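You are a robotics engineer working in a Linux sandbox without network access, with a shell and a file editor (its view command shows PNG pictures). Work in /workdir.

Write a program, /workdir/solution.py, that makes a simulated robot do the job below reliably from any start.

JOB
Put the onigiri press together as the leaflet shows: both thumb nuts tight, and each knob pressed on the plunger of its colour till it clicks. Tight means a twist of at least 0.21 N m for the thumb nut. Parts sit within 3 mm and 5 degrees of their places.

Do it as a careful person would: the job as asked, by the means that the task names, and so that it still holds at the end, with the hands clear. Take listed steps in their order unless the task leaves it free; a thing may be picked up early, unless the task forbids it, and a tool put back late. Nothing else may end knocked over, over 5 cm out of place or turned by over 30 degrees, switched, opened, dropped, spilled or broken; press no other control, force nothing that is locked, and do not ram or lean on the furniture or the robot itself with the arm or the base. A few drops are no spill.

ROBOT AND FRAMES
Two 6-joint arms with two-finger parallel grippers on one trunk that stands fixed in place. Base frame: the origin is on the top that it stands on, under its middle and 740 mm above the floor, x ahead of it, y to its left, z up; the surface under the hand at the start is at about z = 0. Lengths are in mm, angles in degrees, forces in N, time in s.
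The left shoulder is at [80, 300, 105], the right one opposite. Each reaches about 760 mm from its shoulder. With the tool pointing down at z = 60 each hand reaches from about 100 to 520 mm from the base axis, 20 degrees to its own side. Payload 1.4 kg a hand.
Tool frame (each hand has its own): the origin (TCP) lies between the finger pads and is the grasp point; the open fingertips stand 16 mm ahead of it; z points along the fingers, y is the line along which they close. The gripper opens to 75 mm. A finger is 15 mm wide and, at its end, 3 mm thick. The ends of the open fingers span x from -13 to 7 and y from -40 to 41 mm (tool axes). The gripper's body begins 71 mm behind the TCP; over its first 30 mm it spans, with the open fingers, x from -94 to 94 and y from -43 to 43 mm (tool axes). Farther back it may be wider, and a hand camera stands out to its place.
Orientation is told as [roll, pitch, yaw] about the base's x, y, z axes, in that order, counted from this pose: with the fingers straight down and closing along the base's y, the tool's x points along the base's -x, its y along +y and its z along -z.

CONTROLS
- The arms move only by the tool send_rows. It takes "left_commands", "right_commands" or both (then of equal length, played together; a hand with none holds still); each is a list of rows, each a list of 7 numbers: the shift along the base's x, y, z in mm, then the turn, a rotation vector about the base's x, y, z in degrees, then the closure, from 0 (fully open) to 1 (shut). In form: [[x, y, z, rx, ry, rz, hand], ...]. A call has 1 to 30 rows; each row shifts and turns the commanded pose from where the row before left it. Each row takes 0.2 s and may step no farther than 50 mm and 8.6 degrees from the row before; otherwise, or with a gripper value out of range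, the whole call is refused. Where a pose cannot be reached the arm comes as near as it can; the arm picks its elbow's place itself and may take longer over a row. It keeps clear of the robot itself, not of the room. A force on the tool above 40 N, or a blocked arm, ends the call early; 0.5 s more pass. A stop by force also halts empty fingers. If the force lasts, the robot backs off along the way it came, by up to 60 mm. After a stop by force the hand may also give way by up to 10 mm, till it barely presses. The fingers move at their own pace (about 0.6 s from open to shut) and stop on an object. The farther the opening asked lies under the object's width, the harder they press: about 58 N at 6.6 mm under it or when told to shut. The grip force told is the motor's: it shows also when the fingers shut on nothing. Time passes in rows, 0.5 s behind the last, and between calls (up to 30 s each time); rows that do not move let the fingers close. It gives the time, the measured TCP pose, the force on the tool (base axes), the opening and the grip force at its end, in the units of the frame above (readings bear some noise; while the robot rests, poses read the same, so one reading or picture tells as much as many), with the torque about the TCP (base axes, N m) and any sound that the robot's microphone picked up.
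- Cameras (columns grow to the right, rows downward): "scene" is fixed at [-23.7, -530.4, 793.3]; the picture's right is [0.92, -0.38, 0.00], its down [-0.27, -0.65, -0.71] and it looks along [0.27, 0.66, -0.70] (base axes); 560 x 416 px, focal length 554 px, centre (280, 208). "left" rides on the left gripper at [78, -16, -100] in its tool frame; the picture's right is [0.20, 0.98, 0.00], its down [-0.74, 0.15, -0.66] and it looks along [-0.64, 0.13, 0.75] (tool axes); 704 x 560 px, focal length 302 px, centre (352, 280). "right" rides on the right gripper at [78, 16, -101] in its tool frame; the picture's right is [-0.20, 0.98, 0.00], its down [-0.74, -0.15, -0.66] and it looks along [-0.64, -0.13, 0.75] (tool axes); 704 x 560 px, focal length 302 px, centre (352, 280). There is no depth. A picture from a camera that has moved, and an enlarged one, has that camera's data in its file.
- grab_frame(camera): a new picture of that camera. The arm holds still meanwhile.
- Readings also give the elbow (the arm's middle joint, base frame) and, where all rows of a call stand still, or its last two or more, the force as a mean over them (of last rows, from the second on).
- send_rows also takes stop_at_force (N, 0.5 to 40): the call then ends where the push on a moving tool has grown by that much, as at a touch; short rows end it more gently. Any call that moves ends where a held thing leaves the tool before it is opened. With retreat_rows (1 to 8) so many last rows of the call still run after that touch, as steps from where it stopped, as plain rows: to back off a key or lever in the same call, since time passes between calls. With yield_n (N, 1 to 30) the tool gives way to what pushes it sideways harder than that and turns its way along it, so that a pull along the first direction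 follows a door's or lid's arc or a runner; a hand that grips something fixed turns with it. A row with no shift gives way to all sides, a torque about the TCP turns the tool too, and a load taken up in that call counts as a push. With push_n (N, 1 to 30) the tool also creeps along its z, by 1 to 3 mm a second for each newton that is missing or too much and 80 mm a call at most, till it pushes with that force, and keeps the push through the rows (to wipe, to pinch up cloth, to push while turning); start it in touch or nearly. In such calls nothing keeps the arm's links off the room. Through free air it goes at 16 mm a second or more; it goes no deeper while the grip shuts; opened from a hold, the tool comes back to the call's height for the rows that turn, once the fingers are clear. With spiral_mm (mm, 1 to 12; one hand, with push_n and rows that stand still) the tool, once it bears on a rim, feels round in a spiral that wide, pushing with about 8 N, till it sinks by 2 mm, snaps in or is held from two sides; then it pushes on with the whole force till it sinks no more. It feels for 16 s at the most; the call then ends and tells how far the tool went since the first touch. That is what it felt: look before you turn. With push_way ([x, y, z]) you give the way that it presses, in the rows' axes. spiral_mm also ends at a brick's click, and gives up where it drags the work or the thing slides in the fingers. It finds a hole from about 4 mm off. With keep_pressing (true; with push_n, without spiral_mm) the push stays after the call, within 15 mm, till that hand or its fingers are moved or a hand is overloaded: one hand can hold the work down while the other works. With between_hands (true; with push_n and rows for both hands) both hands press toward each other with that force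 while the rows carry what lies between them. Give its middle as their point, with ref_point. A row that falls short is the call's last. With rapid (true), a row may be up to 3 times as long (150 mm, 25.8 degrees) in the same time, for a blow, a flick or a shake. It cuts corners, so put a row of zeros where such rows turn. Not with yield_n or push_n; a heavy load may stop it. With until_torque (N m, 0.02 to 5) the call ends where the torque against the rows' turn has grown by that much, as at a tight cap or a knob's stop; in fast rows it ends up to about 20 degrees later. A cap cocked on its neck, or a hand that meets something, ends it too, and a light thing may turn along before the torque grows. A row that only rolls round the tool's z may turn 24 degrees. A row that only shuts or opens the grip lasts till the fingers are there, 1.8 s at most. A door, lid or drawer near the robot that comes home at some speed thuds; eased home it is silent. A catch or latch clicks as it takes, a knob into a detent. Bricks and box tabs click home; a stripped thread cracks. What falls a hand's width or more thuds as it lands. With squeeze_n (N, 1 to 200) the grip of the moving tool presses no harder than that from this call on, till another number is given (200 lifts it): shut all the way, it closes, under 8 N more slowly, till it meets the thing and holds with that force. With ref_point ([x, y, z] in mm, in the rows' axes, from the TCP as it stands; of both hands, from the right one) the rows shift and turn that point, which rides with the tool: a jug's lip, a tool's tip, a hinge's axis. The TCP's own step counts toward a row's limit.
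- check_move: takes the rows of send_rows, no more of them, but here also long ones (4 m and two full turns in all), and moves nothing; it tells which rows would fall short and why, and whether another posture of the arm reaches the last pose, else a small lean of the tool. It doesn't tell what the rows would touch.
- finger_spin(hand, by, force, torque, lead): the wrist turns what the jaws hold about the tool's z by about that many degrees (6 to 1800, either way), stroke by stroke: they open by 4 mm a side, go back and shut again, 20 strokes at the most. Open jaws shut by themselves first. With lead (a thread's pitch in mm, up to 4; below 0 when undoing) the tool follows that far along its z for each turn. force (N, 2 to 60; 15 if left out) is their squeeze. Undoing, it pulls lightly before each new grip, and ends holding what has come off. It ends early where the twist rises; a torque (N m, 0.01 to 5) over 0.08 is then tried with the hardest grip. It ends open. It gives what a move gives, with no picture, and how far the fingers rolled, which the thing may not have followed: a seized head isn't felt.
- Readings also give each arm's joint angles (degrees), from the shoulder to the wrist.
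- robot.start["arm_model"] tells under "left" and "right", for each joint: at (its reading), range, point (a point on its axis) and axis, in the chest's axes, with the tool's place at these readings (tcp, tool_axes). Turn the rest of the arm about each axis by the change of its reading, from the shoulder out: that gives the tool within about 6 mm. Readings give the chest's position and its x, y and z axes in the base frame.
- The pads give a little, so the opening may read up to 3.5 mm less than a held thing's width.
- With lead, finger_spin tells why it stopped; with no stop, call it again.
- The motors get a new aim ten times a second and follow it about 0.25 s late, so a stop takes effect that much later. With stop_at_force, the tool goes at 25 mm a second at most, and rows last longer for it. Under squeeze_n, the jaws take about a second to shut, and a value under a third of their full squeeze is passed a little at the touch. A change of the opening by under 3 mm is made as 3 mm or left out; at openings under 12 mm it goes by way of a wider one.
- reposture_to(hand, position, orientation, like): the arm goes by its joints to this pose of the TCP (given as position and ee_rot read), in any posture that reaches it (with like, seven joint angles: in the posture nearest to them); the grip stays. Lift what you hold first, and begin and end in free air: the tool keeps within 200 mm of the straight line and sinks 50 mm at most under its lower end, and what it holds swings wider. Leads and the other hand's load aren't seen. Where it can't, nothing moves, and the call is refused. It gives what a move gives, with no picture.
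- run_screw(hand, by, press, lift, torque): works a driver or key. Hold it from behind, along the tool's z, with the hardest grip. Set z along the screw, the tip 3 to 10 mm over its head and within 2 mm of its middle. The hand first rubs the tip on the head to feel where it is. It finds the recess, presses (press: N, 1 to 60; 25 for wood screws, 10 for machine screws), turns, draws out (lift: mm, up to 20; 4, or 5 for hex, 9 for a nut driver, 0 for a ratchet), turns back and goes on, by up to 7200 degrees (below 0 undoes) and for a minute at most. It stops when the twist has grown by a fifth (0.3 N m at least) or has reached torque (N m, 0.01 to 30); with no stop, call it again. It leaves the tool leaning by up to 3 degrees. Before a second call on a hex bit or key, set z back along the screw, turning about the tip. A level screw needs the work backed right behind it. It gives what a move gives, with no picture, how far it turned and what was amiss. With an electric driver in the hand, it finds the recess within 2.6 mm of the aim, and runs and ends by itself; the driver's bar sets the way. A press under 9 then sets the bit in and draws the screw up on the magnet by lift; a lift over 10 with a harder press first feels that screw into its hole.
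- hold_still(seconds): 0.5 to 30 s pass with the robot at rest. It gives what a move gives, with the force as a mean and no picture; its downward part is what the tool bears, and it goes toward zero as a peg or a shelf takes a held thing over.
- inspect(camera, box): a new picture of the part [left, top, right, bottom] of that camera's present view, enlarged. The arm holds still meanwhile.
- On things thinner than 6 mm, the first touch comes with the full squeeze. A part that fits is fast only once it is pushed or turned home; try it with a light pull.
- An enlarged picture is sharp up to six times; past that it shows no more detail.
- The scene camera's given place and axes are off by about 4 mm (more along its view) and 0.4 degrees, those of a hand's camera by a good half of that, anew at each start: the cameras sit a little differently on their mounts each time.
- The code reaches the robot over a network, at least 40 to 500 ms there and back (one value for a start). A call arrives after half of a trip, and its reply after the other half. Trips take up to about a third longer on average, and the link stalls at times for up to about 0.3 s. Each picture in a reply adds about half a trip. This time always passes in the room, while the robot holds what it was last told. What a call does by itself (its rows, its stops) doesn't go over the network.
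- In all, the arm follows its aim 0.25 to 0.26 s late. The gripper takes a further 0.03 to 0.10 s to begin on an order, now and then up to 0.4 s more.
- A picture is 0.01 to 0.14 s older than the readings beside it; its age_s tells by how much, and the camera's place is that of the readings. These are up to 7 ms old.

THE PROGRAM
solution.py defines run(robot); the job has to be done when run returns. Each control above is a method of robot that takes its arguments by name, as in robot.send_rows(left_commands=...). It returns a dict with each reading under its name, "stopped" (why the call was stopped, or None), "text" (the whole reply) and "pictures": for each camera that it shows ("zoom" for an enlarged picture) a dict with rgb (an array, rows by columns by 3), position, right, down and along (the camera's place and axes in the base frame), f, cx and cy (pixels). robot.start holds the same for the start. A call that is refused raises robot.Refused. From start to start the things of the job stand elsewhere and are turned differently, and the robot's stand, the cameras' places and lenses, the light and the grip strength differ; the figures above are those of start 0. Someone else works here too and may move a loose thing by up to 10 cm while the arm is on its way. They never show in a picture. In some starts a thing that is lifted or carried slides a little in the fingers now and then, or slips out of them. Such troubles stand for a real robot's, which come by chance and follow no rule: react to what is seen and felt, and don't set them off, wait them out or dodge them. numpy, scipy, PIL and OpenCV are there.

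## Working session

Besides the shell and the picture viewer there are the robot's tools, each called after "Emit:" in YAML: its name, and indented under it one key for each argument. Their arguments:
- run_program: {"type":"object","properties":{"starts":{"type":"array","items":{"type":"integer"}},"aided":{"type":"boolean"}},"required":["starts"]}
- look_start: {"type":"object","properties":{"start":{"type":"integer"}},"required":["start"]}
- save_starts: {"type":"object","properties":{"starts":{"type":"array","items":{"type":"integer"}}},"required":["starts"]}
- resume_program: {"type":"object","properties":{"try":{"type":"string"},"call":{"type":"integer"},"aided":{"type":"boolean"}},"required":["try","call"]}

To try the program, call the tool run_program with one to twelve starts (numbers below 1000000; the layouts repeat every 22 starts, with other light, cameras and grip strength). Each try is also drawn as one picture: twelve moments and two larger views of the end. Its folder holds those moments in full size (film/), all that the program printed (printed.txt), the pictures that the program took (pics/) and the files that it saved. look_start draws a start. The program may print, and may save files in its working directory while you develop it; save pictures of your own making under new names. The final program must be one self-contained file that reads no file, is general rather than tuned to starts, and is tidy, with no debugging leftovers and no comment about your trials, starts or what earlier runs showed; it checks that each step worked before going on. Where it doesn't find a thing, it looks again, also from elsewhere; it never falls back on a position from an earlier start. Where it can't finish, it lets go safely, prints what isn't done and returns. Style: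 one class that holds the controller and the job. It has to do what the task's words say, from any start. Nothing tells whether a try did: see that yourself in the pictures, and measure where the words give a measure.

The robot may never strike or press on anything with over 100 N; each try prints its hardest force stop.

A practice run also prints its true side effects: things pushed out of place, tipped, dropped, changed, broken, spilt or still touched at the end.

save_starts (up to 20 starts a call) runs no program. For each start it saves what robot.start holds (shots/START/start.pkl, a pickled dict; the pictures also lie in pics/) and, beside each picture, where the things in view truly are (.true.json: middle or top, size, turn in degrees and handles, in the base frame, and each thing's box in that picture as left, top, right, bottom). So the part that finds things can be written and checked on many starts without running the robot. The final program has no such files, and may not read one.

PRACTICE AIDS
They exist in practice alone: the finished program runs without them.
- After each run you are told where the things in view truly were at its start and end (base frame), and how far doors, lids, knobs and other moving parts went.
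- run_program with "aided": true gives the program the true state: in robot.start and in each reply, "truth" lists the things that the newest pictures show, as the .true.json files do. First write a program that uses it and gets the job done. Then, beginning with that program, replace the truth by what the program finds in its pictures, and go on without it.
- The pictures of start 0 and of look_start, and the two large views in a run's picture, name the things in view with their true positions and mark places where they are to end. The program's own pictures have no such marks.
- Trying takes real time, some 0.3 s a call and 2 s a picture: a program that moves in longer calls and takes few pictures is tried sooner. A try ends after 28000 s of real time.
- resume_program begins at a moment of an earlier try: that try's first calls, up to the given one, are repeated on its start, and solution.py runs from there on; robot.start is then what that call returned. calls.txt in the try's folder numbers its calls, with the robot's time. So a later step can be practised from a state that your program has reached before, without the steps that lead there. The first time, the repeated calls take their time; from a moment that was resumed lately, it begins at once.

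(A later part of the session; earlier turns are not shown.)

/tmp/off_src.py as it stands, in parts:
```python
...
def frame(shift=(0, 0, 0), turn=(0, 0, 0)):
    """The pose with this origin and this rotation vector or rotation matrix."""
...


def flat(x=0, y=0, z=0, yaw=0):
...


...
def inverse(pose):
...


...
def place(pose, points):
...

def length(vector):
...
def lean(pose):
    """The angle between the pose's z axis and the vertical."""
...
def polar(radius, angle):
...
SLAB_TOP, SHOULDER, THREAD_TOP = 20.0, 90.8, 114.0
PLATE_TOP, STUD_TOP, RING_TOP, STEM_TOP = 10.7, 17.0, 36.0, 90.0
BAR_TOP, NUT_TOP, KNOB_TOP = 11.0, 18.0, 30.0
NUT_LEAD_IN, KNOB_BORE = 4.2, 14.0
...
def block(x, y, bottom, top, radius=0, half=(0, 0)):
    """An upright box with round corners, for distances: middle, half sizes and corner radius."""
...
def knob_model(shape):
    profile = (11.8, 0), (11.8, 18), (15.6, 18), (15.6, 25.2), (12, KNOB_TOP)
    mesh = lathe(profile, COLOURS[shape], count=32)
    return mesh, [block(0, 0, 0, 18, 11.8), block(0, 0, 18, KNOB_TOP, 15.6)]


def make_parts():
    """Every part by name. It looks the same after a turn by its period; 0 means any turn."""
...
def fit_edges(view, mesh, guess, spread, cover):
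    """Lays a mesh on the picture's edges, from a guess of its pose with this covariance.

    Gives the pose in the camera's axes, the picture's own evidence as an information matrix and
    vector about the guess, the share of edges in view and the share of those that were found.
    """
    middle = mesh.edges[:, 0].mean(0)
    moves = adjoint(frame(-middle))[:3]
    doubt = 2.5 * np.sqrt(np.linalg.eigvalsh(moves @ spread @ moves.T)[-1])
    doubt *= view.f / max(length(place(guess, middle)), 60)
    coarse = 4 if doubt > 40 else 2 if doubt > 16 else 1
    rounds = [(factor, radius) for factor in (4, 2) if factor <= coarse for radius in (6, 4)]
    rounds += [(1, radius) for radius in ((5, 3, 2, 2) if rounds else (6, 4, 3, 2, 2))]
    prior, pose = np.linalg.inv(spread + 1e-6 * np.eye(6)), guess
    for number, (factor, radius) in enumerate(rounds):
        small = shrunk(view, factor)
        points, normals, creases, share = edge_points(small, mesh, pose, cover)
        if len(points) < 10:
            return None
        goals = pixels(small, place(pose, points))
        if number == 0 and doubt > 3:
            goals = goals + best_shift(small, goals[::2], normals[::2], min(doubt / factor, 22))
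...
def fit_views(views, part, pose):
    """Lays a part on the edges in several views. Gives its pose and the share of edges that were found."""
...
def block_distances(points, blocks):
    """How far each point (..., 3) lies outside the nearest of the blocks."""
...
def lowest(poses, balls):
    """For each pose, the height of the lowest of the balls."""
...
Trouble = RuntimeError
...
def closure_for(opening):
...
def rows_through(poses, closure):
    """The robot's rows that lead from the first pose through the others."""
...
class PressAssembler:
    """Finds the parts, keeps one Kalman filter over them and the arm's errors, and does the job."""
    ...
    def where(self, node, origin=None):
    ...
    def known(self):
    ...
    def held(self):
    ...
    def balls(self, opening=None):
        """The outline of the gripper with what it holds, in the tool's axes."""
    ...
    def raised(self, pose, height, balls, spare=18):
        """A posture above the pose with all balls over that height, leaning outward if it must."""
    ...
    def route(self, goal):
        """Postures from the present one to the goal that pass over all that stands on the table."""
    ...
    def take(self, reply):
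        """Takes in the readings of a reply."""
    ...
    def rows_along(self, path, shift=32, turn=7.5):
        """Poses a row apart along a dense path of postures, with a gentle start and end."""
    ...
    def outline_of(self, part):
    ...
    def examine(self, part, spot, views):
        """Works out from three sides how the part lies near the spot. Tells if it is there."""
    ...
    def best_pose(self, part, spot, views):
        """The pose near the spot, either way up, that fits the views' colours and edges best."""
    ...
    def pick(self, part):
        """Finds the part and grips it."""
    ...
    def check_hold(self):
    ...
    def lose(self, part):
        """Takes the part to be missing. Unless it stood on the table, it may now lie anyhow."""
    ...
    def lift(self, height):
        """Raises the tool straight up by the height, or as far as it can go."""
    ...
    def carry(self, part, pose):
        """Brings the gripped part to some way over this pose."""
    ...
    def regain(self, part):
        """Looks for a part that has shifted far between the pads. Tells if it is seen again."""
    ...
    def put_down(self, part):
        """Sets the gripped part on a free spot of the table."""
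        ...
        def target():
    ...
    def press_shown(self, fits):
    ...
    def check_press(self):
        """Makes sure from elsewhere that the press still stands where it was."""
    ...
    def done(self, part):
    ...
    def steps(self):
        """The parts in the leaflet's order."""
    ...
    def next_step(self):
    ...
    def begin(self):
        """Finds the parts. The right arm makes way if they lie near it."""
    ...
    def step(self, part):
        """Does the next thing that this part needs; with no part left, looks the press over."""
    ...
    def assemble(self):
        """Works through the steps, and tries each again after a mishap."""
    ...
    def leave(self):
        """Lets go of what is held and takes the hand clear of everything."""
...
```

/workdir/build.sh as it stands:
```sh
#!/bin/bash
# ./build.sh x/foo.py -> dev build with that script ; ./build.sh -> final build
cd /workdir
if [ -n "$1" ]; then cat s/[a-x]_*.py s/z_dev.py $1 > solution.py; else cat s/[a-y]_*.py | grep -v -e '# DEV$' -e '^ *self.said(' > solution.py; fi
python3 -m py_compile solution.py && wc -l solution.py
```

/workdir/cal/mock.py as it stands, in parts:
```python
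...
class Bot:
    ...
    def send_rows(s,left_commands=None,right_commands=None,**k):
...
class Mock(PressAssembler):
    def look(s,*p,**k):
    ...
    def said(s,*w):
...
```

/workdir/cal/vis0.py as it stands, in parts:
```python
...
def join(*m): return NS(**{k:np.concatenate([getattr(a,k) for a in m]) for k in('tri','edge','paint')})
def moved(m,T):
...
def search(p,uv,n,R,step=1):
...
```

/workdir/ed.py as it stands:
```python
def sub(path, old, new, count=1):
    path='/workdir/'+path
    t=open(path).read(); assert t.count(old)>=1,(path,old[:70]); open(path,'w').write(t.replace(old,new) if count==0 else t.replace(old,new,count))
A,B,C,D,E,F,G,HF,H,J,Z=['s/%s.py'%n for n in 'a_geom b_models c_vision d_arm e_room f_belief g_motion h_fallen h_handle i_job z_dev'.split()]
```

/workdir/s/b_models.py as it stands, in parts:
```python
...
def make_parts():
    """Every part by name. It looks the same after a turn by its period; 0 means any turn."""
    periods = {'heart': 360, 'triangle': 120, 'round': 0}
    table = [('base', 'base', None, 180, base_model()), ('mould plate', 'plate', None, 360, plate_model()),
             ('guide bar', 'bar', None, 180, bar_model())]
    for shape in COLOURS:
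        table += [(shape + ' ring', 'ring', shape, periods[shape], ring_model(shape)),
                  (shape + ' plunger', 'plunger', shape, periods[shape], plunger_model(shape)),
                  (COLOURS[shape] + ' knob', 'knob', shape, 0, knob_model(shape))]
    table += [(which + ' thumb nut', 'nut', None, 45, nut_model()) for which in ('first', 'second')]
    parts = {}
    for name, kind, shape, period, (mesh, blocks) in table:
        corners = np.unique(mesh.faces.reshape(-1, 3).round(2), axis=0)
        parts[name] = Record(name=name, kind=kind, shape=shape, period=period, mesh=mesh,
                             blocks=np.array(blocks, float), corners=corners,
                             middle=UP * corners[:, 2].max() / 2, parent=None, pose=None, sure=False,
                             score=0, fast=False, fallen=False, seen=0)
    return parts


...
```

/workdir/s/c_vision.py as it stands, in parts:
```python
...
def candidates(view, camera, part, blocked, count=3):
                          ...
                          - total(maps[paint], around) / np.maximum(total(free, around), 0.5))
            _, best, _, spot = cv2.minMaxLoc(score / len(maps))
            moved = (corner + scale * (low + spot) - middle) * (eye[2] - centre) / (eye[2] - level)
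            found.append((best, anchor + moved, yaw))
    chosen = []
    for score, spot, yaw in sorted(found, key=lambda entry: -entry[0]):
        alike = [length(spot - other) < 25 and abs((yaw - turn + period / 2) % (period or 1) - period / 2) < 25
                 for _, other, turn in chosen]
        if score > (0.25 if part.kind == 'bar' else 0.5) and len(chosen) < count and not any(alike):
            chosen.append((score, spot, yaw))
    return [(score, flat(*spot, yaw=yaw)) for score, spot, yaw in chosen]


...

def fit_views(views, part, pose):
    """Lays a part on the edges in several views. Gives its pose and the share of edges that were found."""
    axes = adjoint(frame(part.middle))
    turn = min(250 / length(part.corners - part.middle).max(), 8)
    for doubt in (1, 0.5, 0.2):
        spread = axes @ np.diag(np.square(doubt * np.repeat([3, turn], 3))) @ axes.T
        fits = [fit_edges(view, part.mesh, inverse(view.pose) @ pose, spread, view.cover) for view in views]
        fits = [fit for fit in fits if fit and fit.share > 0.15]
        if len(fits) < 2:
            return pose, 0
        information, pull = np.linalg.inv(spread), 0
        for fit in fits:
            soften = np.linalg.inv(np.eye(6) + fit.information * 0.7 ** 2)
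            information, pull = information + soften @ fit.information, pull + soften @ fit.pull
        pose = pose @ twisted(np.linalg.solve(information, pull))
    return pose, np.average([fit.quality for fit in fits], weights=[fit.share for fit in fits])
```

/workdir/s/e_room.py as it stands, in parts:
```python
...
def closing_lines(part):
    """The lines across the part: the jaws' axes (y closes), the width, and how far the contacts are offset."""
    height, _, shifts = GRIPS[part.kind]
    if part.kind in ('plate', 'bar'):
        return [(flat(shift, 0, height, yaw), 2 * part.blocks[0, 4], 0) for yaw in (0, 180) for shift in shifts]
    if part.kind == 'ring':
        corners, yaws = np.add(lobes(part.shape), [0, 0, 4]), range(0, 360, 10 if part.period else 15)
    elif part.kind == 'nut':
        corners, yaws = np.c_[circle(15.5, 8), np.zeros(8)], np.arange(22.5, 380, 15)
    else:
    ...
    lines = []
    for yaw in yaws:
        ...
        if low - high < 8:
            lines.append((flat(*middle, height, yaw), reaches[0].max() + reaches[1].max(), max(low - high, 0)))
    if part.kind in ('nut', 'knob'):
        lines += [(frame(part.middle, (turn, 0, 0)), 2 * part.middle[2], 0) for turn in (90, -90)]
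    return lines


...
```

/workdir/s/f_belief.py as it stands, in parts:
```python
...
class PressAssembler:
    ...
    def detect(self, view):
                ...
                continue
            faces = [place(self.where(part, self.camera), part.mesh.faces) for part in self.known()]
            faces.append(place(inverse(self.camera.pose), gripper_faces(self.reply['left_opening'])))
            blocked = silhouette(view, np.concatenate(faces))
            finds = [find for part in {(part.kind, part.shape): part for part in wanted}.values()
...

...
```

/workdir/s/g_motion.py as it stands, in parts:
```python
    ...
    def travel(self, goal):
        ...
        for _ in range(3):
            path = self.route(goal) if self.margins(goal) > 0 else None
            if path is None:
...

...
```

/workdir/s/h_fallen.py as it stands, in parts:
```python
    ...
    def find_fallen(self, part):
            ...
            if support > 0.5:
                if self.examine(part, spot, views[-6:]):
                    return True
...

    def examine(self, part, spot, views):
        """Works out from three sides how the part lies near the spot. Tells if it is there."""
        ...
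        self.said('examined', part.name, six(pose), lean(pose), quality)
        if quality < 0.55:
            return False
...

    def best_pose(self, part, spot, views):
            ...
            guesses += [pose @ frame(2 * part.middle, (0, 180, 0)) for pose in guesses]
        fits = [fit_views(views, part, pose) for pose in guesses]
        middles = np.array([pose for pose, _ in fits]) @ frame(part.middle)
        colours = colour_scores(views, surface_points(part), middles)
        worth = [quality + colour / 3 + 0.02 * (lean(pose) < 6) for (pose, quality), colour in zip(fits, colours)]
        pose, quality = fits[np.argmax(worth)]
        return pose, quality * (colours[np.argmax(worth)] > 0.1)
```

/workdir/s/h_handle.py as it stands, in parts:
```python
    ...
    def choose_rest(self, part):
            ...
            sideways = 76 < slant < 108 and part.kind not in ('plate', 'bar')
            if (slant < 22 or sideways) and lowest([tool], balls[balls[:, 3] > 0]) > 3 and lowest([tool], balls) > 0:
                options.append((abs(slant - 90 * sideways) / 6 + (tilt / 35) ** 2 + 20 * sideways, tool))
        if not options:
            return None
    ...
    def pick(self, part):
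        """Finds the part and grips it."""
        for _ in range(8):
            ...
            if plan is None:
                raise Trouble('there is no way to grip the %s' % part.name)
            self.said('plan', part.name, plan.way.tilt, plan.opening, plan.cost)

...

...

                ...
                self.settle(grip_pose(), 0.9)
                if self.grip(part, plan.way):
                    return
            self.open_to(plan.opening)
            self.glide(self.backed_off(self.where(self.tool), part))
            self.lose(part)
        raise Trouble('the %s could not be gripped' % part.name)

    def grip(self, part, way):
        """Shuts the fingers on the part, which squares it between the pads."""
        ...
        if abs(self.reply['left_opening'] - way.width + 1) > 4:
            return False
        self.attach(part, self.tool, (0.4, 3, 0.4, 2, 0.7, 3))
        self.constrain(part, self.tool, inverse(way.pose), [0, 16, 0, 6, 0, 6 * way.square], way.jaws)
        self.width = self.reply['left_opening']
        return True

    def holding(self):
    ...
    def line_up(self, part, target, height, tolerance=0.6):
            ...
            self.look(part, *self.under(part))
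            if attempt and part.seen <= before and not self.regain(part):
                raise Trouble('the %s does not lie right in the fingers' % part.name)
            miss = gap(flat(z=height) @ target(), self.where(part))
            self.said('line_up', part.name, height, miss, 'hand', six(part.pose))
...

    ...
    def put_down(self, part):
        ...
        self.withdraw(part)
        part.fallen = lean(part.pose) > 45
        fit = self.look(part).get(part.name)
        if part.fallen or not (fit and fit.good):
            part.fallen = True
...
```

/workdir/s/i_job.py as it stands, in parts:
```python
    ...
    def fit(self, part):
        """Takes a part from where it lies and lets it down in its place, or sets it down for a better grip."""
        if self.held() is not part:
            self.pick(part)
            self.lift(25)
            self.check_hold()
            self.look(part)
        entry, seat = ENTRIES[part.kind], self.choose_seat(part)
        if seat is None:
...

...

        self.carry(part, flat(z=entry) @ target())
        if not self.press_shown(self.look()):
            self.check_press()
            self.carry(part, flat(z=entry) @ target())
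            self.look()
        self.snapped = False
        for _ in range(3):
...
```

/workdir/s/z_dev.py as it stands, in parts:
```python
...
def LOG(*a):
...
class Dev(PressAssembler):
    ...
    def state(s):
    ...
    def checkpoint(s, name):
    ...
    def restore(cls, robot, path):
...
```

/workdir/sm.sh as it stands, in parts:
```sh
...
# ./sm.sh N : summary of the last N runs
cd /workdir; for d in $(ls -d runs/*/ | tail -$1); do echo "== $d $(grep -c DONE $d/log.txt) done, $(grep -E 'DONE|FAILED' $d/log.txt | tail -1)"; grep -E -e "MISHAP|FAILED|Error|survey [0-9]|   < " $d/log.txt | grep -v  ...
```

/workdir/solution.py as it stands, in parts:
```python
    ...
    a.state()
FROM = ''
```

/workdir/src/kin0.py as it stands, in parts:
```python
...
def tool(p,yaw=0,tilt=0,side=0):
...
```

```bash
cd /workdir; cat > /tmp/v4.py <<'E'
import sys, pickle; sys.path.insert(0,'/workdir/cal')
from off import *
parts = make_parts()
for f in sorted(glob.glob('/workdir/runs/037_start20[0-3]/examine*.pkl'), key=lambda s:(s[:27],int(re.findall(r'\d+',s)[-1]))):
    d = pickle.load(open(f,'rb')); part = parts[d['part']]
    if part.name=='pink knob' and '677' not in f and '692' not in f: continue
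    close=[Record(**v) for v in d['close']]; t0=time.time()
    pose,q = PressAssembler.best_pose(None, part, d['spot'], close)
    fl=fit_views(close,part,pose@frame(2*part.middle,(0,180,0)))[1]
    print(f[23:-4], part.name, place(pose,part.middle).round(), round(lean(pose)), 'q',round(q,2), 'flipped',round(fl,2), 'px/mm', [round(v.f/length((inverse(v.pose)@pose)[:3,3]),1).item() for v in close], round(time.time()-t0,1))
E
cat > /tmp/e1.py <<'E'
from ed import *
sub(B, "profile = (11.8, 0), (11.8, 18), (15.6, 18), (15.6, 25.2), (12, KNOB_TOP)", "profile = (12, 0.5), (12, 13.8), (15.7, 18.3), (15.7, 25.4), (12, KNOB_TOP)")
sub(B, "BAR_TOP, NUT_TOP, KNOB_TOP = 11.0, 18.0, 30.0", "BAR_TOP, NUT_TOP, KNOB_TOP = 11.0, 18.0, 29.7")
sub(B, "[block(0, 0, 0, 18, 11.8), block(0, 0, 18, KNOB_TOP, 15.6)]", "[block(0, 0, 0, 18, 12), block(0, 0, 18, KNOB_TOP, 15.5)]")
E
python3 - < /tmp/e1.py; python3 /tmp/v4.py > /tmp/before.txt; cat > /tmp/e1.py <<'E'
from ed import *
sub(C, """    doubt *= view.f / max(length(place(guess, middle)), 60)
    coarse = 4 if doubt > 40 else 2 if doubt > 16 else 1
    rounds = [(factor, radius) for factor in (4, 2) if factor <= coarse for radius in (6, 4)]
    rounds += [(1, radius) for radius in ((5, 3, 2, 2) if rounds else (6, 4, 3, 2, 2))]
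""", """    scale = view.f / max(length(place(guess, middle)), 60)
    doubt, fine = doubt * scale, 2 if scale > 4.8 else 1
    rounds = [(factor, radius) for factor, least in ((4, 40), (2, 16)) for radius in (6, 4)
              if doubt > least and factor > fine]
    rounds += [(fine, radius) for radius in ((5, 3, 2, 2) if rounds else (6, 4, 3, 2, 2))]
""")
E
python3 - < /tmp/e1.py; python3 /tmp/v4.py > /tmp/after.txt; paste -d'\n' /tmp/before.txt <(cut -d'q' -f2- /tmp/after.txt | sed 's/px.*//; s/^/          -> q/') | paste - - 
```

```text
200/examine53 mould plate [295. 131.  16.] 7 q 0.0 flipped 0.35 px/mm [1.2, 1.3, 1.5] 2.4	          -> q 0.0 flipped 0.35 
200/examine61 mould plate [389. 147.   8.] 0 q 0.89 flipped 0.85 px/mm [1.1, 1.3, 1.1] 2.6	          -> q 0.89 flipped 0.85 
200/examine290 first thumb nut [412. 334.   9.] 1 q 0.69 flipped 0.46 px/mm [2.4, 2.9, 2.5] 2.9	          -> q 0.69 flipped 0.46 
200/examine567 yellow knob [234. 380.  14.] 79 q 0.84 flipped 0.32 px/mm [2.4, 2.9, 2.7] 3.0	          -> q 0.84 flipped 0.32 
200/examine586 yellow knob [234. 380.  13.] 79 q 0.83 flipped 0.34 px/mm [2.1, 2.8, 3.1] 2.8	          -> q 0.83 flipped 0.34 
200/examine605 yellow knob [234. 380.  13.] 79 q 0.84 flipped 0.33 px/mm [2.6, 2.4, 2.5] 2.9	          -> q 0.84 flipped 0.33 
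201/examine81 heart ring [323. 387.  43.] 17 q 0.8 flipped 0.65 px/mm [2.4, 2.4, 1.9] 3.3	          -> q 0.8 flipped 0.65 
201/examine173 round ring [ 287. -214.  132.] 44 q 0 flipped 0 px/mm [2.1, 3.1, 2.5] 1.0	          -> q 0 flipped 0 
201/examine187 round ring [150. 264.  25.] 90 q 0.89 flipped 0.86 px/mm [2.4, 2.2, 2.6] 3.2	          -> q 0.89 flipped 0.86 
202/examine52 mould plate [345. 168.  35.] 13 q 0.88 flipped 0.86 px/mm [1.1, 1.1, 1.1] 2.5	          -> q 0.88 flipped 0.86 
202/examine85 mould plate [338. 163.  37.] 12 q 0.86 flipped 0.83 px/mm [1.4, 1.4, 1.3] 2.9	          -> q 0.86 flipped 0.83 
202/examine163 triangle ring [242. 124.  17.] 0 q 0.73 flipped 0.59 px/mm [2.2, 2.1, 1.8] 3.5	          -> q 0.73 flipped 0.59 
202/examine633 yellow knob [126. 399.  14.] 79 q 0.82 flipped 0.29 px/mm [2.0, 2.2, 2.6] 2.8	          -> q 0.82 flipped 0.29 
202/examine694 yellow knob [424. 356.  14.] 0 q 0.79 flipped 0.33 px/mm [2.2, 3.0, 3.0] 2.9	          -> q 0.79 flipped 0.33 
203/examine117 heart ring [293. 290.  16.] 91 q 0.29 flipped 0.29 px/mm [2.5, 2.5, 2.2] 3.2	          -> q 0.29 flipped 0.29 
203/examine129 heart ring [285. 294.  29.] 90 q 0.54 flipped 0.52 px/mm [2.0, 2.7, 2.3] 3.3	          -> q 0.54 flipped 0.52 
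203/examine139 heart ring [283. 296.  25.] 90 q 0.83 flipped 0.8 px/mm [2.2, 1.9, 2.1] 3.4	          -> q 0.83 flipped 0.8 
203/examine321 triangle plunger [172.  24.  12.] 95 q 0.7 flipped 0.42 px/mm [1.6, 1.6, 1.5] 2.0	          -> q 0.7 flipped 0.42 
203/examine677 pink knob [129. 160.  14.] 80 q 0.78 flipped 0.31 px/mm [3.4, 3.1, 2.7] 3.2	          -> q 0.78 flipped 0.31 
203/examine692 pink knob [330. 244.  19.] 143 q 0.0 flipped 0.15 px/mm [2.6, 2.7, 2.4] 2.2	          -> q 0.0 flipped 0.15 
203/examine849 yellow knob [422. 465.  14.] 80 q 0.73 flipped 0.33 px/mm [2.7, 3.0, 2.7] 3.1	          -> q 0.73 flipped 0.33 
203/examine857 yellow knob [422. 465.  14.] 80 q 0.76 flipped 0.36 px/mm [2.6, 2.9, 2.5] 2.9	          -> q 0.76 flipped 0.36 
```

```bash
cd /workdir; ls runs/037_start202 | grep -v -e jpg$ -e pkl$; cat > /tmp/mv.py <<'E'
import glob,re
for d in sorted(glob.glob('runs/03[1-7]_start*')):
    try: t=open(d+'/log.txt').read()
    except: continue
    pl=re.findall(r'\] plan (\S+ \S+(?: nut)?) ',t)
    rep=[a for a,b in zip(pl,pl[1:]) if a==b]
    print(d[5:], 'slip' if 'left the tool' in t or 'slipped' in t else '', 'press?' if 'not where' in t else '', sorted(set(rep)))
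E
python3 /tmp/mv.py | grep -v "  \[\]"
```

```text
calls.txt
film
film.png
log.txt
pics
printed.txt
solution.py
031_start1   ['heart ring', 'mould plate']
031_start16   ['round ring']
031_start2   ['green knob']
031_start7   ['second thumb nut']
033_start110   ['mould plate']
033_start111   ['heart ring']
033_start112   ['second thumb nut']
033_start118   ['guide bar', 'triangle ring']
033_start121   ['pink knob']
035_start123   ['guide bar']
035_start125   ['guide bar']
035_start126   ['heart ring']
035_start127   ['guide bar', 'triangle ring']
035_start128   ['heart ring', 'mould plate']
035_start130   ['mould plate']
035_start131   ['guide bar']
035_start143   ['second thumb nut']
037_start200   ['first thumb nut', 'mould plate', 'yellow knob']
037_start201   ['heart ring']
037_start202 slip  ['mould plate', 'triangle ring', 'yellow knob']
037_start203   ['heart ring', 'pink knob', 'triangle plunger', 'yellow knob']
```

```bash
cd /workdir; cat > /tmp/e1.py <<'E'
from ed import *
# held part is always tracked
sub(H, """        self.width = self.reply['left_opening']
        return True
""", """        self.width, part.sure = self.reply['left_opening'], True
        return True
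""")
sub(H, """            if attempt and part.seen <= before and not self.regain(part):
                raise Trouble('the %s does not lie right in the fingers' % part.name)
""", """            if attempt and part.seen <= before and part.doubts < 2 and not self.regain(part):
                part.doubts += 1
                raise Trouble('the %s does not lie right in the fingers' % part.name)
""")
sub(B, "score=0, fast=False, fallen=False, seen=0)", "score=0, fast=False, fallen=False, seen=0, doubts=0)")
# no grip -> make room
sub(H, '''        """Finds the part and grips it."""''', '''        """Finds the part and grips it. Gives False if there is no room or reach for that."""''')
sub(H, """                raise Trouble('there is no way to grip the %s' % part.name)
            self.said('plan'""", """                return False
            self.said('plan'""")
sub(H, """                if self.grip(part, plan.way):
                    return
""", """                if self.grip(part, plan.way):
                    self.lift(25)
                    self.check_hold()
                    self.look(part)
                    return True
""")
sub(H, """    def grip(self, part, way):""", '''    def make_room(self, part):
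        """Moves the nearest loose part away from one that can't be gripped."""
        def apart(other):
            return block_distances(place(inverse(self.where(part)), self.outline_of(other)), part.blocks).min()

        loose = [other for other in self.known() if other.parent is None and other.name not in (part.name, 'base')]
        for other in sorted(loose, key=apart):
            if apart(other) < 70 and self.pick(other):
                return self.put_down(other)
        self.lose(part)
        raise Trouble('there is no way to grip the %s' % part.name)

    def grip(self, part, way):''')
sub(J, """        if self.held() is not part:
            self.pick(part)
            self.lift(25)
            self.check_hold()
            self.look(part)
""", """        if self.held() is not part and not self.pick(part):
            return self.make_room(part)
""")
sub(J, """        self.carry(part, flat(z=entry) @ target())
        if not self.press_shown(self.look()):
            self.check_press()
            self.carry(part, flat(z=entry) @ target())
            self.look()
""", """        above = self.raised(flat(z=entry + 22) @ target() @ inverse(part.pose), THREAD_TOP + 10, self.balls())
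        if above is not None:
            self.travel(above)
        if not self.press_shown(self.look()):
            self.check_press()
        self.carry(part, flat(z=entry) @ target())
        self.look()
""")
sub(E, "if part.kind in ('nut', 'knob'):\n        lines +=", "if part.kind != 'plunger':\n        lines +=")
sub(H, """        part.fallen = lean(part.pose) > 45
        fit = self.look(part).get(part.name)
""", """        part.fallen = lean(part.pose) > 45 or part.fallen and part.kind == 'ring'
        fit = self.look(part).get(part.name)
""")
# examine threshold
sub(HF, "if self.examine(part, spot, views[-6:]):", "if self.examine(part, spot, views[-6:], max(0.65 - len(views) / 100, 0.55)):")
sub(HF, "def examine(self, part, spot, views):", "def examine(self, part, spot, views, needed):")
sub(HF, "if quality < 0.55:", "if quality < needed:")
# base with parts on it
sub(F, """            faces = [place(self.where(part, self.camera), part.mesh.faces) for part in self.known()]
""", """            faces = [place(self.where(part, self.camera), part.mesh.faces) for part in self.known()
                     if self.base.sure or part.parent is not self.base]
""")
sub(C, "(0.25 if part.kind == 'bar' else 0.5)", "(0.25 if part.kind in ('base', 'bar') else 0.5)")
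E
python3 - < /tmp/e1.py; cat > x/drop.py <<'E'
class Dropper(Dev):
    def fit(s, part):
        rng = s.rng
        if s.held() is not part and part.sure and not part.fallen and part.name not in s.moved:
            s.moved.add(part.name)
            if rng.random() < MOVE:
                d = polar(rng.uniform(20, 100), rng.uniform(0, 360)); part.pose = frame((*d, 0)) @ part.pose @ flat(yaw=rng.uniform(-30, 30)); LOG('MOVED', part.name, d)
        if part.name == s.base_at:
            s.base_at = None; d = polar(rng.uniform(20, 80), rng.uniform(0, 360)) * [.6, 1]; s.base.pose = frame((*d, 0)) @ s.base.pose @ flat(yaw=rng.uniform(-12, 12)); LOG('MOVED base', d)
        super().fit(part)
    def travel(s, goal):
        rng, part = s.rng, s.held()
        if part and part.name not in s.tested and rng.random() < CHANCE.get(part.kind, 0.3) * DROP:
            s.tested.add(part.name); s.checkpoint('before_' + part.name.replace(' ', '_'))
            path = s.route(goal)
            if path is not None:
                u = min(rng.uniform(0.2, 1.2), 1); rows = s.rows_along(path); n = max(int(u * len(rows)), 1)
                rs = rows_through([s.command, *rows[:n + 2]], s.closure)
                for r in rs[n:]: r[6] = closure_for(s.width + 15)
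                rs += [[0, 0, 0, 0, 0, 0, closure_for(s.width + 15)]] * 2
                for i in range(0, len(rs), 30): s.take(s.robot.send_rows(left_commands=rs[i:i + 30]))
                s.command = s.tool.reading if s.halt else rows[:n + 2][-1]
                LOG('DROPPED', part.name, round(u, 2), s.where(part)[:3, 3])
                raise Trouble('dropped')
        if part: s.tested.add(part.name)
        super().travel(goal)
    def find_fallen(s, part):
        ok = super().find_fallen(part)
        th = vars(SPY[0]).get('truth') or []
        th = th['things'] if isinstance(th, dict) else th
        LOG('FOUND' if ok else 'NOTFOUND', part.name, ok and (place(s.where(part), part.middle), round(lean(s.where(part)))), [t.get('centre') for t in th if t['name'].split()[-2:] == part.name.split()[-2:]])
        s.checkpoint('found_%d' % SPY[0].n)
        return ok
CHANCE = {'plate': 0.3, 'bar': 0.6, 'ring': 0.25, 'plunger': 0.35, 'nut': 0.4, 'knob': 0.2}
DROP, MOVE = 1, 0.12
def run(robot):
    a = Dropper(robot) if not FROM else Dropper.restore(robot, FROM)
    try:
        if not FROM:
            a.tested, a.moved = set(), set(); a.rng = np.random.default_rng(int(robot.start['pictures']['left']['rgb'].sum()))
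            a.base_at = a.steps()[a.rng.integers(13)].name if a.rng.random() < 0.5 else None
            a.begin(); LOG('survey', len(a.known()), len(a.visited)); a.checkpoint('survey')
        for k, v in dict(moved=set(), base_at=None).items(): vars(a).setdefault(k, v)
        for p in a.parts.values(): vars(p).setdefault('doubts', 0)
        a.assemble(); a.leave()
        print('END', [p.name for p in a.steps() if not a.done(p)], 'cpu', round(time.process_time()))
    except Exception:
        LOG(traceback.format_exc()); a.checkpoint('error'); print('CRASH')
    a.state()
FROM = ''
E
cat > dr.sh <<'E'
#!/bin/bash
# ./dr.sh N : summary of the last N drop-test runs
cd /workdir; for d in $(ls -d runs/*/ | tail -$1); do echo "== $d $(grep -c DONE $d/log.txt) done"; grep -E "DROPPED|FOUND|MISHAP|MOVED|put_down|Error" $d/log.txt | grep -v "Error('dropped" | sed -e 's/RuntimeError//; s/array//; s/| .*//; s/  */ /g' | cut -c1-${2:-130} | awk '{k=$0; sub(/^[^]]*\]/,"",k)} k!=l{print} {l=k}' | head -${3:-24}; done
E
chmod +x dr.sh
sed -i "s|^FROM = ''|FROM = '037_start201/found_192'|" x/drop.py; ./build.sh x/drop.py; sed -i "s|^FROM = .*|FROM = ''|" x/drop.py; cd cal; timeout 500 python3 mock.py 0 5 11 2>&1 | tail -5 | cut -c1-200
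```

```text
2277 solution.py
0 9s chk 20 picks 13
5 12s chk 31 picks 13
11 9s chk 23 picks 13
```

Emit:
resume_program:
  try: "037_start201"
  call: 192
  aided: true

```text
start 201: the program ran to its end; ended at 1505 s after 635 calls; force stops 0; side effects: none; picture: runs/038_start201/film.png
truly, at the start (base frame, mm): onigiri press base middle [326.0, 270.0, 57.0], turned -91.0 degrees; mould plate middle [420.0, 260.0, 9.0], turned -89.0 degrees; heart ring middle [345.0, 483.0, 18.0], turned 91.0 degrees; heart plunger middle [185.0, 194.0, 45.0], turned -44.0 degrees; triangle ring middle [232.0, 308.0, 18.0], turned -101.0 degrees; triangle plunger middle [246.0, 1.0, 45.0], turned -25.0 degrees; round ring middle [151.0, 97.0, 18.0], turned -132.0 degrees; round plunger middle [455.0, 94.0, 45.0], turned -86.0 degrees; guide bar middle [527.0, 230.0, 6.0], turned -95.0 degrees; pink knob middle [212.0, 381.0, 15.0], turned 165.0 degrees; yellow knob middle [420.0, 447.0, 15.0], turned 8.0 degrees; green knob middle [145.0, 297.0, 15.0], turned 121.0 degrees; thumb nut middle [133.0, 420.0, 9.0], turned 21.0 degrees; thumb nut middle [470.0, 396.0, 9.0], turned -95.0 degrees; folded blue t-shirt middle [205.0, 659.0, 30.0], turned -89.0 degrees; folded blue t-shirt middle [211.0, 665.0, 10.0], turned -91.0 degrees
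truly, at the end (base frame, mm): onigiri press base middle [326.0, 270.0, 57.0], turned -91.0 degrees; mould plate middle [326.0, 269.0, 29.0], turned -91.0 degrees; heart plunger middle [327.0, 333.0, 82.0], turned -92.0 degrees; triangle ring middle [324.0, 273.0, 49.0], turned 30.0 degrees; triangle plunger middle [323.0, 273.0, 82.0], turned 30.0 degrees; round ring middle [326.0, 207.0, 49.0], turned 153.0 degrees; round plunger middle [325.0, 207.0, 82.0], turned -76.0 degrees; guide bar middle [327.0, 269.0, 97.0], turned 89.0 degrees; yellow knob middle [420.0, 447.0, 15.0], turned 8.0 degrees; green knob middle [141.0, 305.0, 15.0], turned 119.0 degrees; thumb nut middle [133.0, 420.0, 9.0], turned 21.0 degrees; thumb nut middle [107.0, 34.0, 9.0], turned -16.0 degrees; pink band middle [240.0, -290.0, 50.0], turned -90.0 degrees; bento box middle [370.0, -325.0, 23.0], turned -90.0 degrees; green divider middle [320.0, -55.0, 25.0], turned -90.0 degrees; green divider middle [320.0, -95.0, 25.0], turned -90.0 degrees
Trying again, as dropped.
Trying again, as dropped.
Trying again, as the first thumb nut is not to be found.
Trying again, as the first thumb nut is not to be found.
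Trying again, as there is no free spot for the first thumb nut.
Trying again, as there is no free spot for the first thumb nut.
Trying again, as there is no free spot for the first thumb nut.
Trying again, as there is no free spot for the first thumb nut.
Trying again, as there is no free spot for the first thumb nut.
Trying again, as there is no free spot for the first thumb nut.
Trying again, as there is no free spot for the first thumb nut.
END ['first thumb nut', 'second thumb nut', 'pink knob', 'yellow knob', 'green knob'] cpu 199
```

```bash
cd /workdir; ./dr.sh 1 200; p(){ awk -v a=$2 -v b=$3 '{n=substr($1,2)+0} n>=a && n<=b' runs/$1/log.txt | grep -v "] lag" | cut -c1-${4:-200}; }; grep -E "spot|examined|plan|grip" runs/038_start201/log.txt | awk '/nut/{p=1} p' | cut -c1-130 | head -70
```

```text
== runs/038_start201/ 5 done
[209 t344] put_down heart plunger [ 180.28 101.12 0.64 1.12 1.5 -135.05] 1.47
[239 t390] put_down round ring [179.43 180.97 25.15 -44.55 78.62 0.89] 90.37
[267 t433] FOUND round ring (([196.3 , 189.86, 24.04]), 90) [[201.0, 192.0, 25.0]]
[277 t449] put_down round ring [339.02 459.43 24.25 -80.04 79.92 111.4 ] 88.9
[296 t489] FOUND round ring (([330.94, 476.38, 25.54]), 90) [[334.0, 479.0, 25.0]]
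[431 t701] DROPPED guide bar 1 [323.16 265.92 148.38]
[521 t870] FOUND guide bar (([321.83, 267.14, 97.05]), 0) [[326.0, 270.0, 97.0]]
[556 t932] DROPPED first thumb nut 1 [322.38 382.23 134.06]
[641 t1124] NOTFOUND first thumb nut False [[133.0, 420.0, 9.0], [161.0, 121.0, 16.0]]
[641 t1124] MISHAP ('the first thumb nut is not to be found') 
[756 t1374] NOTFOUND first thumb nut False [[133.0, 420.0, 9.0], [161.0, 121.0, 16.0]]
[756 t1374] MISHAP ('the first thumb nut is not to be found') 
[790 t1446] FOUND first thumb nut (([106.53, 32.41, 9.04]), 180) [[133.0, 420.0, 9.0], [161.0, 121.0, 16.0]]
[803 t1464] MISHAP ('there is no free spot for the first thumb nut') 
[546 t912] plan first thumb nut 5 52.64 0.34
[553 t926] grip first thumb nut 27.6 28.64
[561 t943] spot first thumb nut [371. 334.   6.] 0.12
[563 t948] spot first thumb nut [137. 352. 105.] 0.37
[567 t954] spot first thumb nut [137. 361. 114.] 0.32
[571 t960] spot first thumb nut [137. 361. 114.] 0.32
[575 t967] spot first thumb nut [137. 361. 114.] 0.32
[579 t974] spot first thumb nut [119.  55.  24.] 0.34
[583 t980] spot first thumb nut [119.  55.  24.] 0.34
[585 t987] spot first thumb nut [110.  46.   6.] 0.65
[595 t1002] examined first thumb nut [106.21  32.29  17.76 144.   107.62   0.21] 179.73 0.0
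[597 t1010] spot first thumb nut [137.  91.  78.] 0.33
[601 t1019] spot first thumb nut [137.  91.  78.] 0.33
[603 t1025] spot first thumb nut [ 362. -278.    6.] 0.43
[605 t1030] spot first thumb nut [407. -44.  24.] 0.75
[611 t1044] examined first thumb nut [ 388.62 -163.76   40.99   57.96   19.87  136.53] 46.55 0
[613 t1052] spot first thumb nut [ 362. -278.    6.] 0.83
[619 t1072] examined first thumb nut [ 257.44 -397.59  102.99    2.89    4.45  173.1 ] 3.51 0
[623 t1082] spot first thumb nut [ 353. -224.   42.] 0.8
[631 t1096] examined first thumb nut [ 305.43 -260.33   18.49  -90.67   39.33 -134.43] 72.09 0.0
[633 t1104] spot first thumb nut [ 353. -143.   78.] 0.73
[639 t1115] examined first thumb nut [ 317.9  -265.83   23.9    81.67  -85.62  -56.89] 110.38 0.0
[641 t1124] spot first thumb nut [452. -44.   6.] 0.34
[645 t1132] spot first thumb nut [137. 325.  87.] 0.47
[649 t1139] spot first thumb nut [416. -53.  15.] 0.67
[657 t1154] examined first thumb nut [454.45 -76.16 130.81  65.62 -40.47  52.96] 73.82 0
[659 t1160] spot first thumb nut [452. -53.   6.] 0.92
[665 t1173] examined first thumb nut [ 293.79 -168.23   12.14    1.21    5.42  -66.22] 5.25 0
[669 t1181] spot first thumb nut [398.  -8.  60.] 1.12
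[677 t1193] examined first thumb nut [ 373.01 -122.55  107.16   -7.03    4.09 -158.26] 5.78 0
[681 t1202] spot first thumb nut [497. -53.   6.] 0.54
[689 t1213] examined first thumb nut [ 346.15 -121.62  102.8    87.33   43.01   60.52] 91.25 0
[691 t1220] spot first thumb nut [ 362. -278.    6.] 0.61
[697 t1233] examined first thumb nut [ 171.23 -426.07   45.94    4.91    1.99   44.2 ] 5.16 0
[699 t1242] spot first thumb nut [ 362. -233.   33.] 0.63
[705 t1258] examined first thumb nut [ 313.73 -277.61   21.73 -125.94   50.88   76.07] 117.06 0.0
[707 t1266] spot first thumb nut [ 47.  37. 105.] 0.59
[717 t1284] examined first thumb nut [  9.22  -4.32  61.04 -43.46  20.47 -18.41] 47.82 0.19
[721 t1297] spot first thumb nut [119.  37.  15.] 0.55
[731 t1308] examined first thumb nut [ -7.05  -1.74  37.44   3.37   0.77 -23.67] 3.43 0.0
[733 t1317] spot first thumb nut [335. 154.   6.] 0.14
[737 t1326] spot first thumb nut [335. 154.   6.] 0.14
[742 t1340] spot first thumb nut [335. 154.   6.] 0.14
[744 t1345] spot first thumb nut [335. 154.   6.] 0.14
[746 t1353] spot first thumb nut [335. 154.   6.] 0.14
[748 t1359] spot first thumb nut [335. 154.   6.] 0.14
[750 t1365] spot first thumb nut [ 452. -215.   60.] 0.52
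[756 t1374] examined first thumb nut [ 449.22 -256.15   23.25 -158.89   27.21  -74.47] 130.36 0.0
[759 t1384] spot first thumb nut [416. -53.  15.] 0.41
[761 t1390] spot first thumb nut [416. -53.  15.] 0.41
[765 t1396] spot first thumb nut [416. -53.  15.] 0.41
[769 t1401] spot first thumb nut [416. -53.  15.] 0.92
[775 t1414] examined first thumb nut [ 398.29  -44.33   32.72  -35.96   73.17 -122.42] 64.22 0.0
[777 t1424] spot first thumb nut [119.  46.  15.] 0.65
[785 t1437] examined first thumb nut [ 106.07   32.76   18.16  -91.89 -154.4     0.45] 179.57 0.71
[792 t1449] plan first thumb nut 165 52.64 29.89
[801 t1462] grip first thumb nut 27.6 28.64
[803 t1464] MISHAP RuntimeError('there is no free spot for the first thumb nut') | put_down:1838 < fit:1923 < fit:2237 < step:2126
[806 t1468] MISHAP RuntimeError('there is no free spot for the first thumb nut') | put_down:1838 < recover:2100 < assemble:2138
[809 t1472] MISHAP RuntimeError('there is no free spot for the first thumb nut') | put_down:1838 < recover:2100 < assemble:2138
[812 t1476] MISHAP RuntimeError('there is no free spot for the first thumb nut') | put_down:1838 < recover:2100 < assemble:2138
[815 t1480] MISHAP RuntimeError('there is no free spot for the first thumb nut') | put_down:1838 < recover:2100 < assemble:2138
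[818 t1484] MISHAP RuntimeError('there is no free spot for the first thumb nut') | put_down:1838 < recover:2100 < assemble:2138
[821 t1488] MISHAP RuntimeError('there is no free spot for the first thumb nut') | put_down:1838 < recover:2100 < assemble:2138
```

```bash
cd /workdir; for f in $(grep -l -e "left the tool" -e "slipped" runs/*/log.txt); do echo $f $(grep -E -e "left the tool|slipped|\] grip " $f | grep -B1 -m1 -E "left the tool|slipped" | cut -c1-70 | tr '\n' ' '); done; echo; python3 - <<'E'
import glob,re
# big in-hand shifts
for d in sorted(glob.glob('runs/03[3-7]_start*')):
    try: t=open(d+'/log.txt').read().splitlines()
    except: continue
    held=None; out=[]
    for l in t:
        m=re.search(r'\] grip (\S+) (\S+)',l)
        if m: held=''.join(w[:3] for w in l.split('] grip ')[1].split()[:-2])
        if 'confirm' in l or 'sweep' in l: held=None
        if held and 'look' in l and 'nut' not in held:
            m=re.search(held+r'[~!]? q\S+ v\S+ s(\d+)',l)
            if m and int(m[1])>14: out.append((l.split()[0][1:],held,m[1]))
    if out: print(d[5:],out)
E
```

```text
runs/031_start3/log.txt [85 t143] grip mould plate 55.2 56.0 [89 t148] < send_rows stopped in row 8 (left hand): the held thing
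runs/037_start202/log.txt [67 t85] grip mould plate 55.4 56.0 [72 t90] < send_rows stopped in row 7 (left hand): the held thing l

033_start110 [('42', 'moupla', '19')]
033_start119 [('48', 'moupla', '25')]
035_start125 [('358', 'guibar', '18'), ('483', 'guibar', '19')]
035_start131 [('273', 'guibar', '35')]
```

```bash
cd /workdir; cat > /tmp/e1.py <<'E'
from ed import *
sub(H, """            if (slant < 22 or sideways) and lowest([tool], balls[balls[:, 3] > 0]) > 3 and lowest([tool], balls) > 0:
                options.append((abs(slant - 90 * sideways) / 6 + (tilt / 35) ** 2 + 20 * sideways, tool))
""", """            stable = sideways or min(slant, 180 - slant) < 22
            if stable and lowest([tool], balls[balls[:, 3] > 0]) > 3 and lowest([tool], balls) > 0:
                quarters = round(slant / 90)
                options.append((abs(slant - 90 * quarters) / 6 + (tilt / 35) ** 2 + 20 * quarters, tool))
""")
sub(HF, """        pose, quality = fits[np.argmax(worth)]
        return pose, quality * (colours[np.argmax(worth)] > 0.1)""", """        pose, quality = fits[np.argmax(worth)]
        return pose, quality + min(colours[np.argmax(worth)] - 0.1, 0) / 3""")
E
python3 - < /tmp/e1.py; sed -i 's/037_start20\[0-3\]/038_start201/; s/    if part.name==.*//' /tmp/v4.py; python3 /tmp/v4.py | cut -c1-90
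```

```text
201/examine264 round ring [196. 190.  25.] 90 q 0.95 flipped 0.89 px/mm [2.3, 2.3, 1.9] 3.
201/examine293 round ring [331. 476.  26.] 89 q 0.89 flipped 0.8 px/mm [2.5, 2.8, 2.2] 3.1
201/examine450 guide bar [336. 269.  67.] 10 q 0.37 flipped 0.41 px/mm [0.9, 1.0, 0.9] 1.8
201/examine466 guide bar [328. 268.  79.] 6 q 0.39 flipped 0.42 px/mm [0.7, 1.0, 1.0] 1.8
201/examine478 guide bar [325. 270.  88.] 166 q 0.58 flipped 0.57 px/mm [1.6, 1.0, 1.4] 2.
201/examine490 guide bar [323. 275.  91.] 178 q 0.49 flipped 0.69 px/mm [1.4, 1.2, 1.1] 2.
201/examine498 guide bar [320. -48. 114.] 50 q 0.18 flipped 0.23 px/mm [1.1, 1.5, 1.6] 1.4
201/examine506 guide bar [621. 581.  13.] 3 q 0.08 flipped 0.08 px/mm [0.8, 1.0, 1.0] 1.9
201/examine518 guide bar [322. 267.  96.] 1 q 0.9 flipped 0.9 px/mm [0.9, 1.0, 1.1] 2.0
201/examine595 first thumb nut [106.  32.   9.] 180 q 0.71 flipped 0.62 px/mm [2.9, 2.8, 2
201/examine611 first thumb nut [ 395. -163.   47.] 47 q -0.03 flipped 0 px/mm [2.9, 2.5, 2
201/examine619 first thumb nut [ 258. -397.  112.] 4 q -0.03 flipped 0 px/mm [2.3, 2.0, 2.
201/examine631 first thumb nut [ 314. -263.   21.] 72 q 0.14 flipped 0.21 px/mm [2.4, 2.6,
201/examine639 first thumb nut [ 309. -266.   21.] 110 q 0.22 flipped 0.24 px/mm [1.9, 2.3
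201/examine657 first thumb nut [454. -85. 133.] 74 q -0.03 flipped 0 px/mm [3.7, 3.0, 2.4]
201/examine665 first thumb nut [ 294. -169.   21.] 5 q -0.03 flipped 0 px/mm [2.2, 2.3, 2.
201/examine677 first thumb nut [ 374. -123.  116.] 6 q -0.03 flipped 0 px/mm [2.8, 3.0, 4.
201/examine689 first thumb nut [ 354. -125.  103.] 91 q -0.03 flipped 0 px/mm [3.0, 2.9, 4
201/examine697 first thumb nut [ 172. -427.   55.] 5 q -0.03 flipped 0 px/mm [2.6, 2.0, 1.
201/examine705 first thumb nut [ 308. -272.   18.] 117 q 0.05 flipped 0.13 px/mm [2.5, 2.5
201/examine717 first thumb nut [13.  1. 67.] 48 q 0.19 flipped 0.21 px/mm [2.3, 2.1, 2.6] 
201/examine731 first thumb nut [-7. -2. 46.] 3 q 0.11 flipped 0.1 px/mm [2.3, 1.9, 2.2] 2.
201/examine756 first thumb nut [ 456. -257.   17.] 130 q 0.12 flipped 0.12 px/mm [2.1, 2.5
201/examine775 first thumb nut [404. -50.  37.] 64 q -0.0 flipped 0.11 px/mm [2.9, 3.5, 2.
201/examine785 first thumb nut [106.  33.   9.] 180 q 0.71 flipped 0.65 px/mm [2.8, 2.8, 3
```

```bash
cd /workdir; cat > /tmp/e1.py <<'E'
from ed import *
sub(C, "def fit_views(views, part, pose):", "def fit_views(views, part, pose, doubts=(1, 0.5, 0.2)):")
sub(C, "    for doubt in (1, 0.5, 0.2):", "    for doubt in doubts:")
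sub(HF, """        fits = [fit_views(views, part, pose) for pose in guesses]
""", """        fits = [fit_views(views, part, pose) for pose in guesses]
        for _ in range(2):
            fits += [fit_views(views, part, pose, (3, 2, 1, 0.5, 0.2))
                     for pose, quality in sorted(fits, key=lambda fit: -fit[1])[:3] if quality < 0.7]
""")
E
python3 - < /tmp/e1.py; sed -i 's/038_start201\/examine\*/03[78]_start20[13]\/examine[14]??/' /tmp/v4.py; python3 /tmp/v4.py | sed 's/px.*\]//'
```

```text
201/examine173 round ring [ 287. -214.  132.] 44 q -0.03 flipped 0  1.0
201/examine187 round ring [150. 264.  25.] 90 q 0.89 flipped 0.86  3.2
203/examine117 heart ring [289. 292.  17.] 96 q 0.31 flipped 0.33  5.0
203/examine129 heart ring [285. 294.  29.] 89 q 0.53 flipped 0.53  4.8
203/examine139 heart ring [283. 296.  25.] 90 q 0.83 flipped 0.8  3.5
201/examine450 guide bar [321. 267.  97.] 13 q 0.71 flipped 0.76  2.9
201/examine466 guide bar [322. 267.  98.] 0 q 0.86 flipped 0.85  2.5
201/examine478 guide bar [322. 267.  97.] 179 q 0.86 flipped 0.85  3.2
201/examine490 guide bar [320. 267. 100.] 157 q 0.77 flipped 0.7  3.2
201/examine498 guide bar [320. -48. 114.] 50 q 0.18 flipped 0.23  2.1
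```

```bash
cd /workdir; python3 - <<'E'
from ed import *
sub(HF, "[:3] if quality < 0.7]", "[:3] if quality < 0.82]")
s=open('x/drop.py').read()
s=s.replace("CHANCE = {'plate': 0.3,","CHANCE = {'plate': 1,").replace("DROP, MOVE = 1, 0.12","DROP, MOVE = 1, 0").replace("a.rng.random() < 0.5 else None","0 else None").replace("rng.uniform(0.2, 1.2)","rng.uniform(0.4, 1.1)")
s=s.replace("class Dropper(Dev):\n","class Dropper(Dev):\n    def next_step(s):\n        p = super().next_step()\n        return p if p is s.plate else None\n    def step(s, part):\n        if part: super().step(part)\n")
s=s.replace("print('END', [p.name for p in a.steps() if not a.done(p)],","print('END', a.done(a.plate),")
open('x/dropplate.py','w').write(s)
E
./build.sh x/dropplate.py
```

```text
2287 solution.py
```

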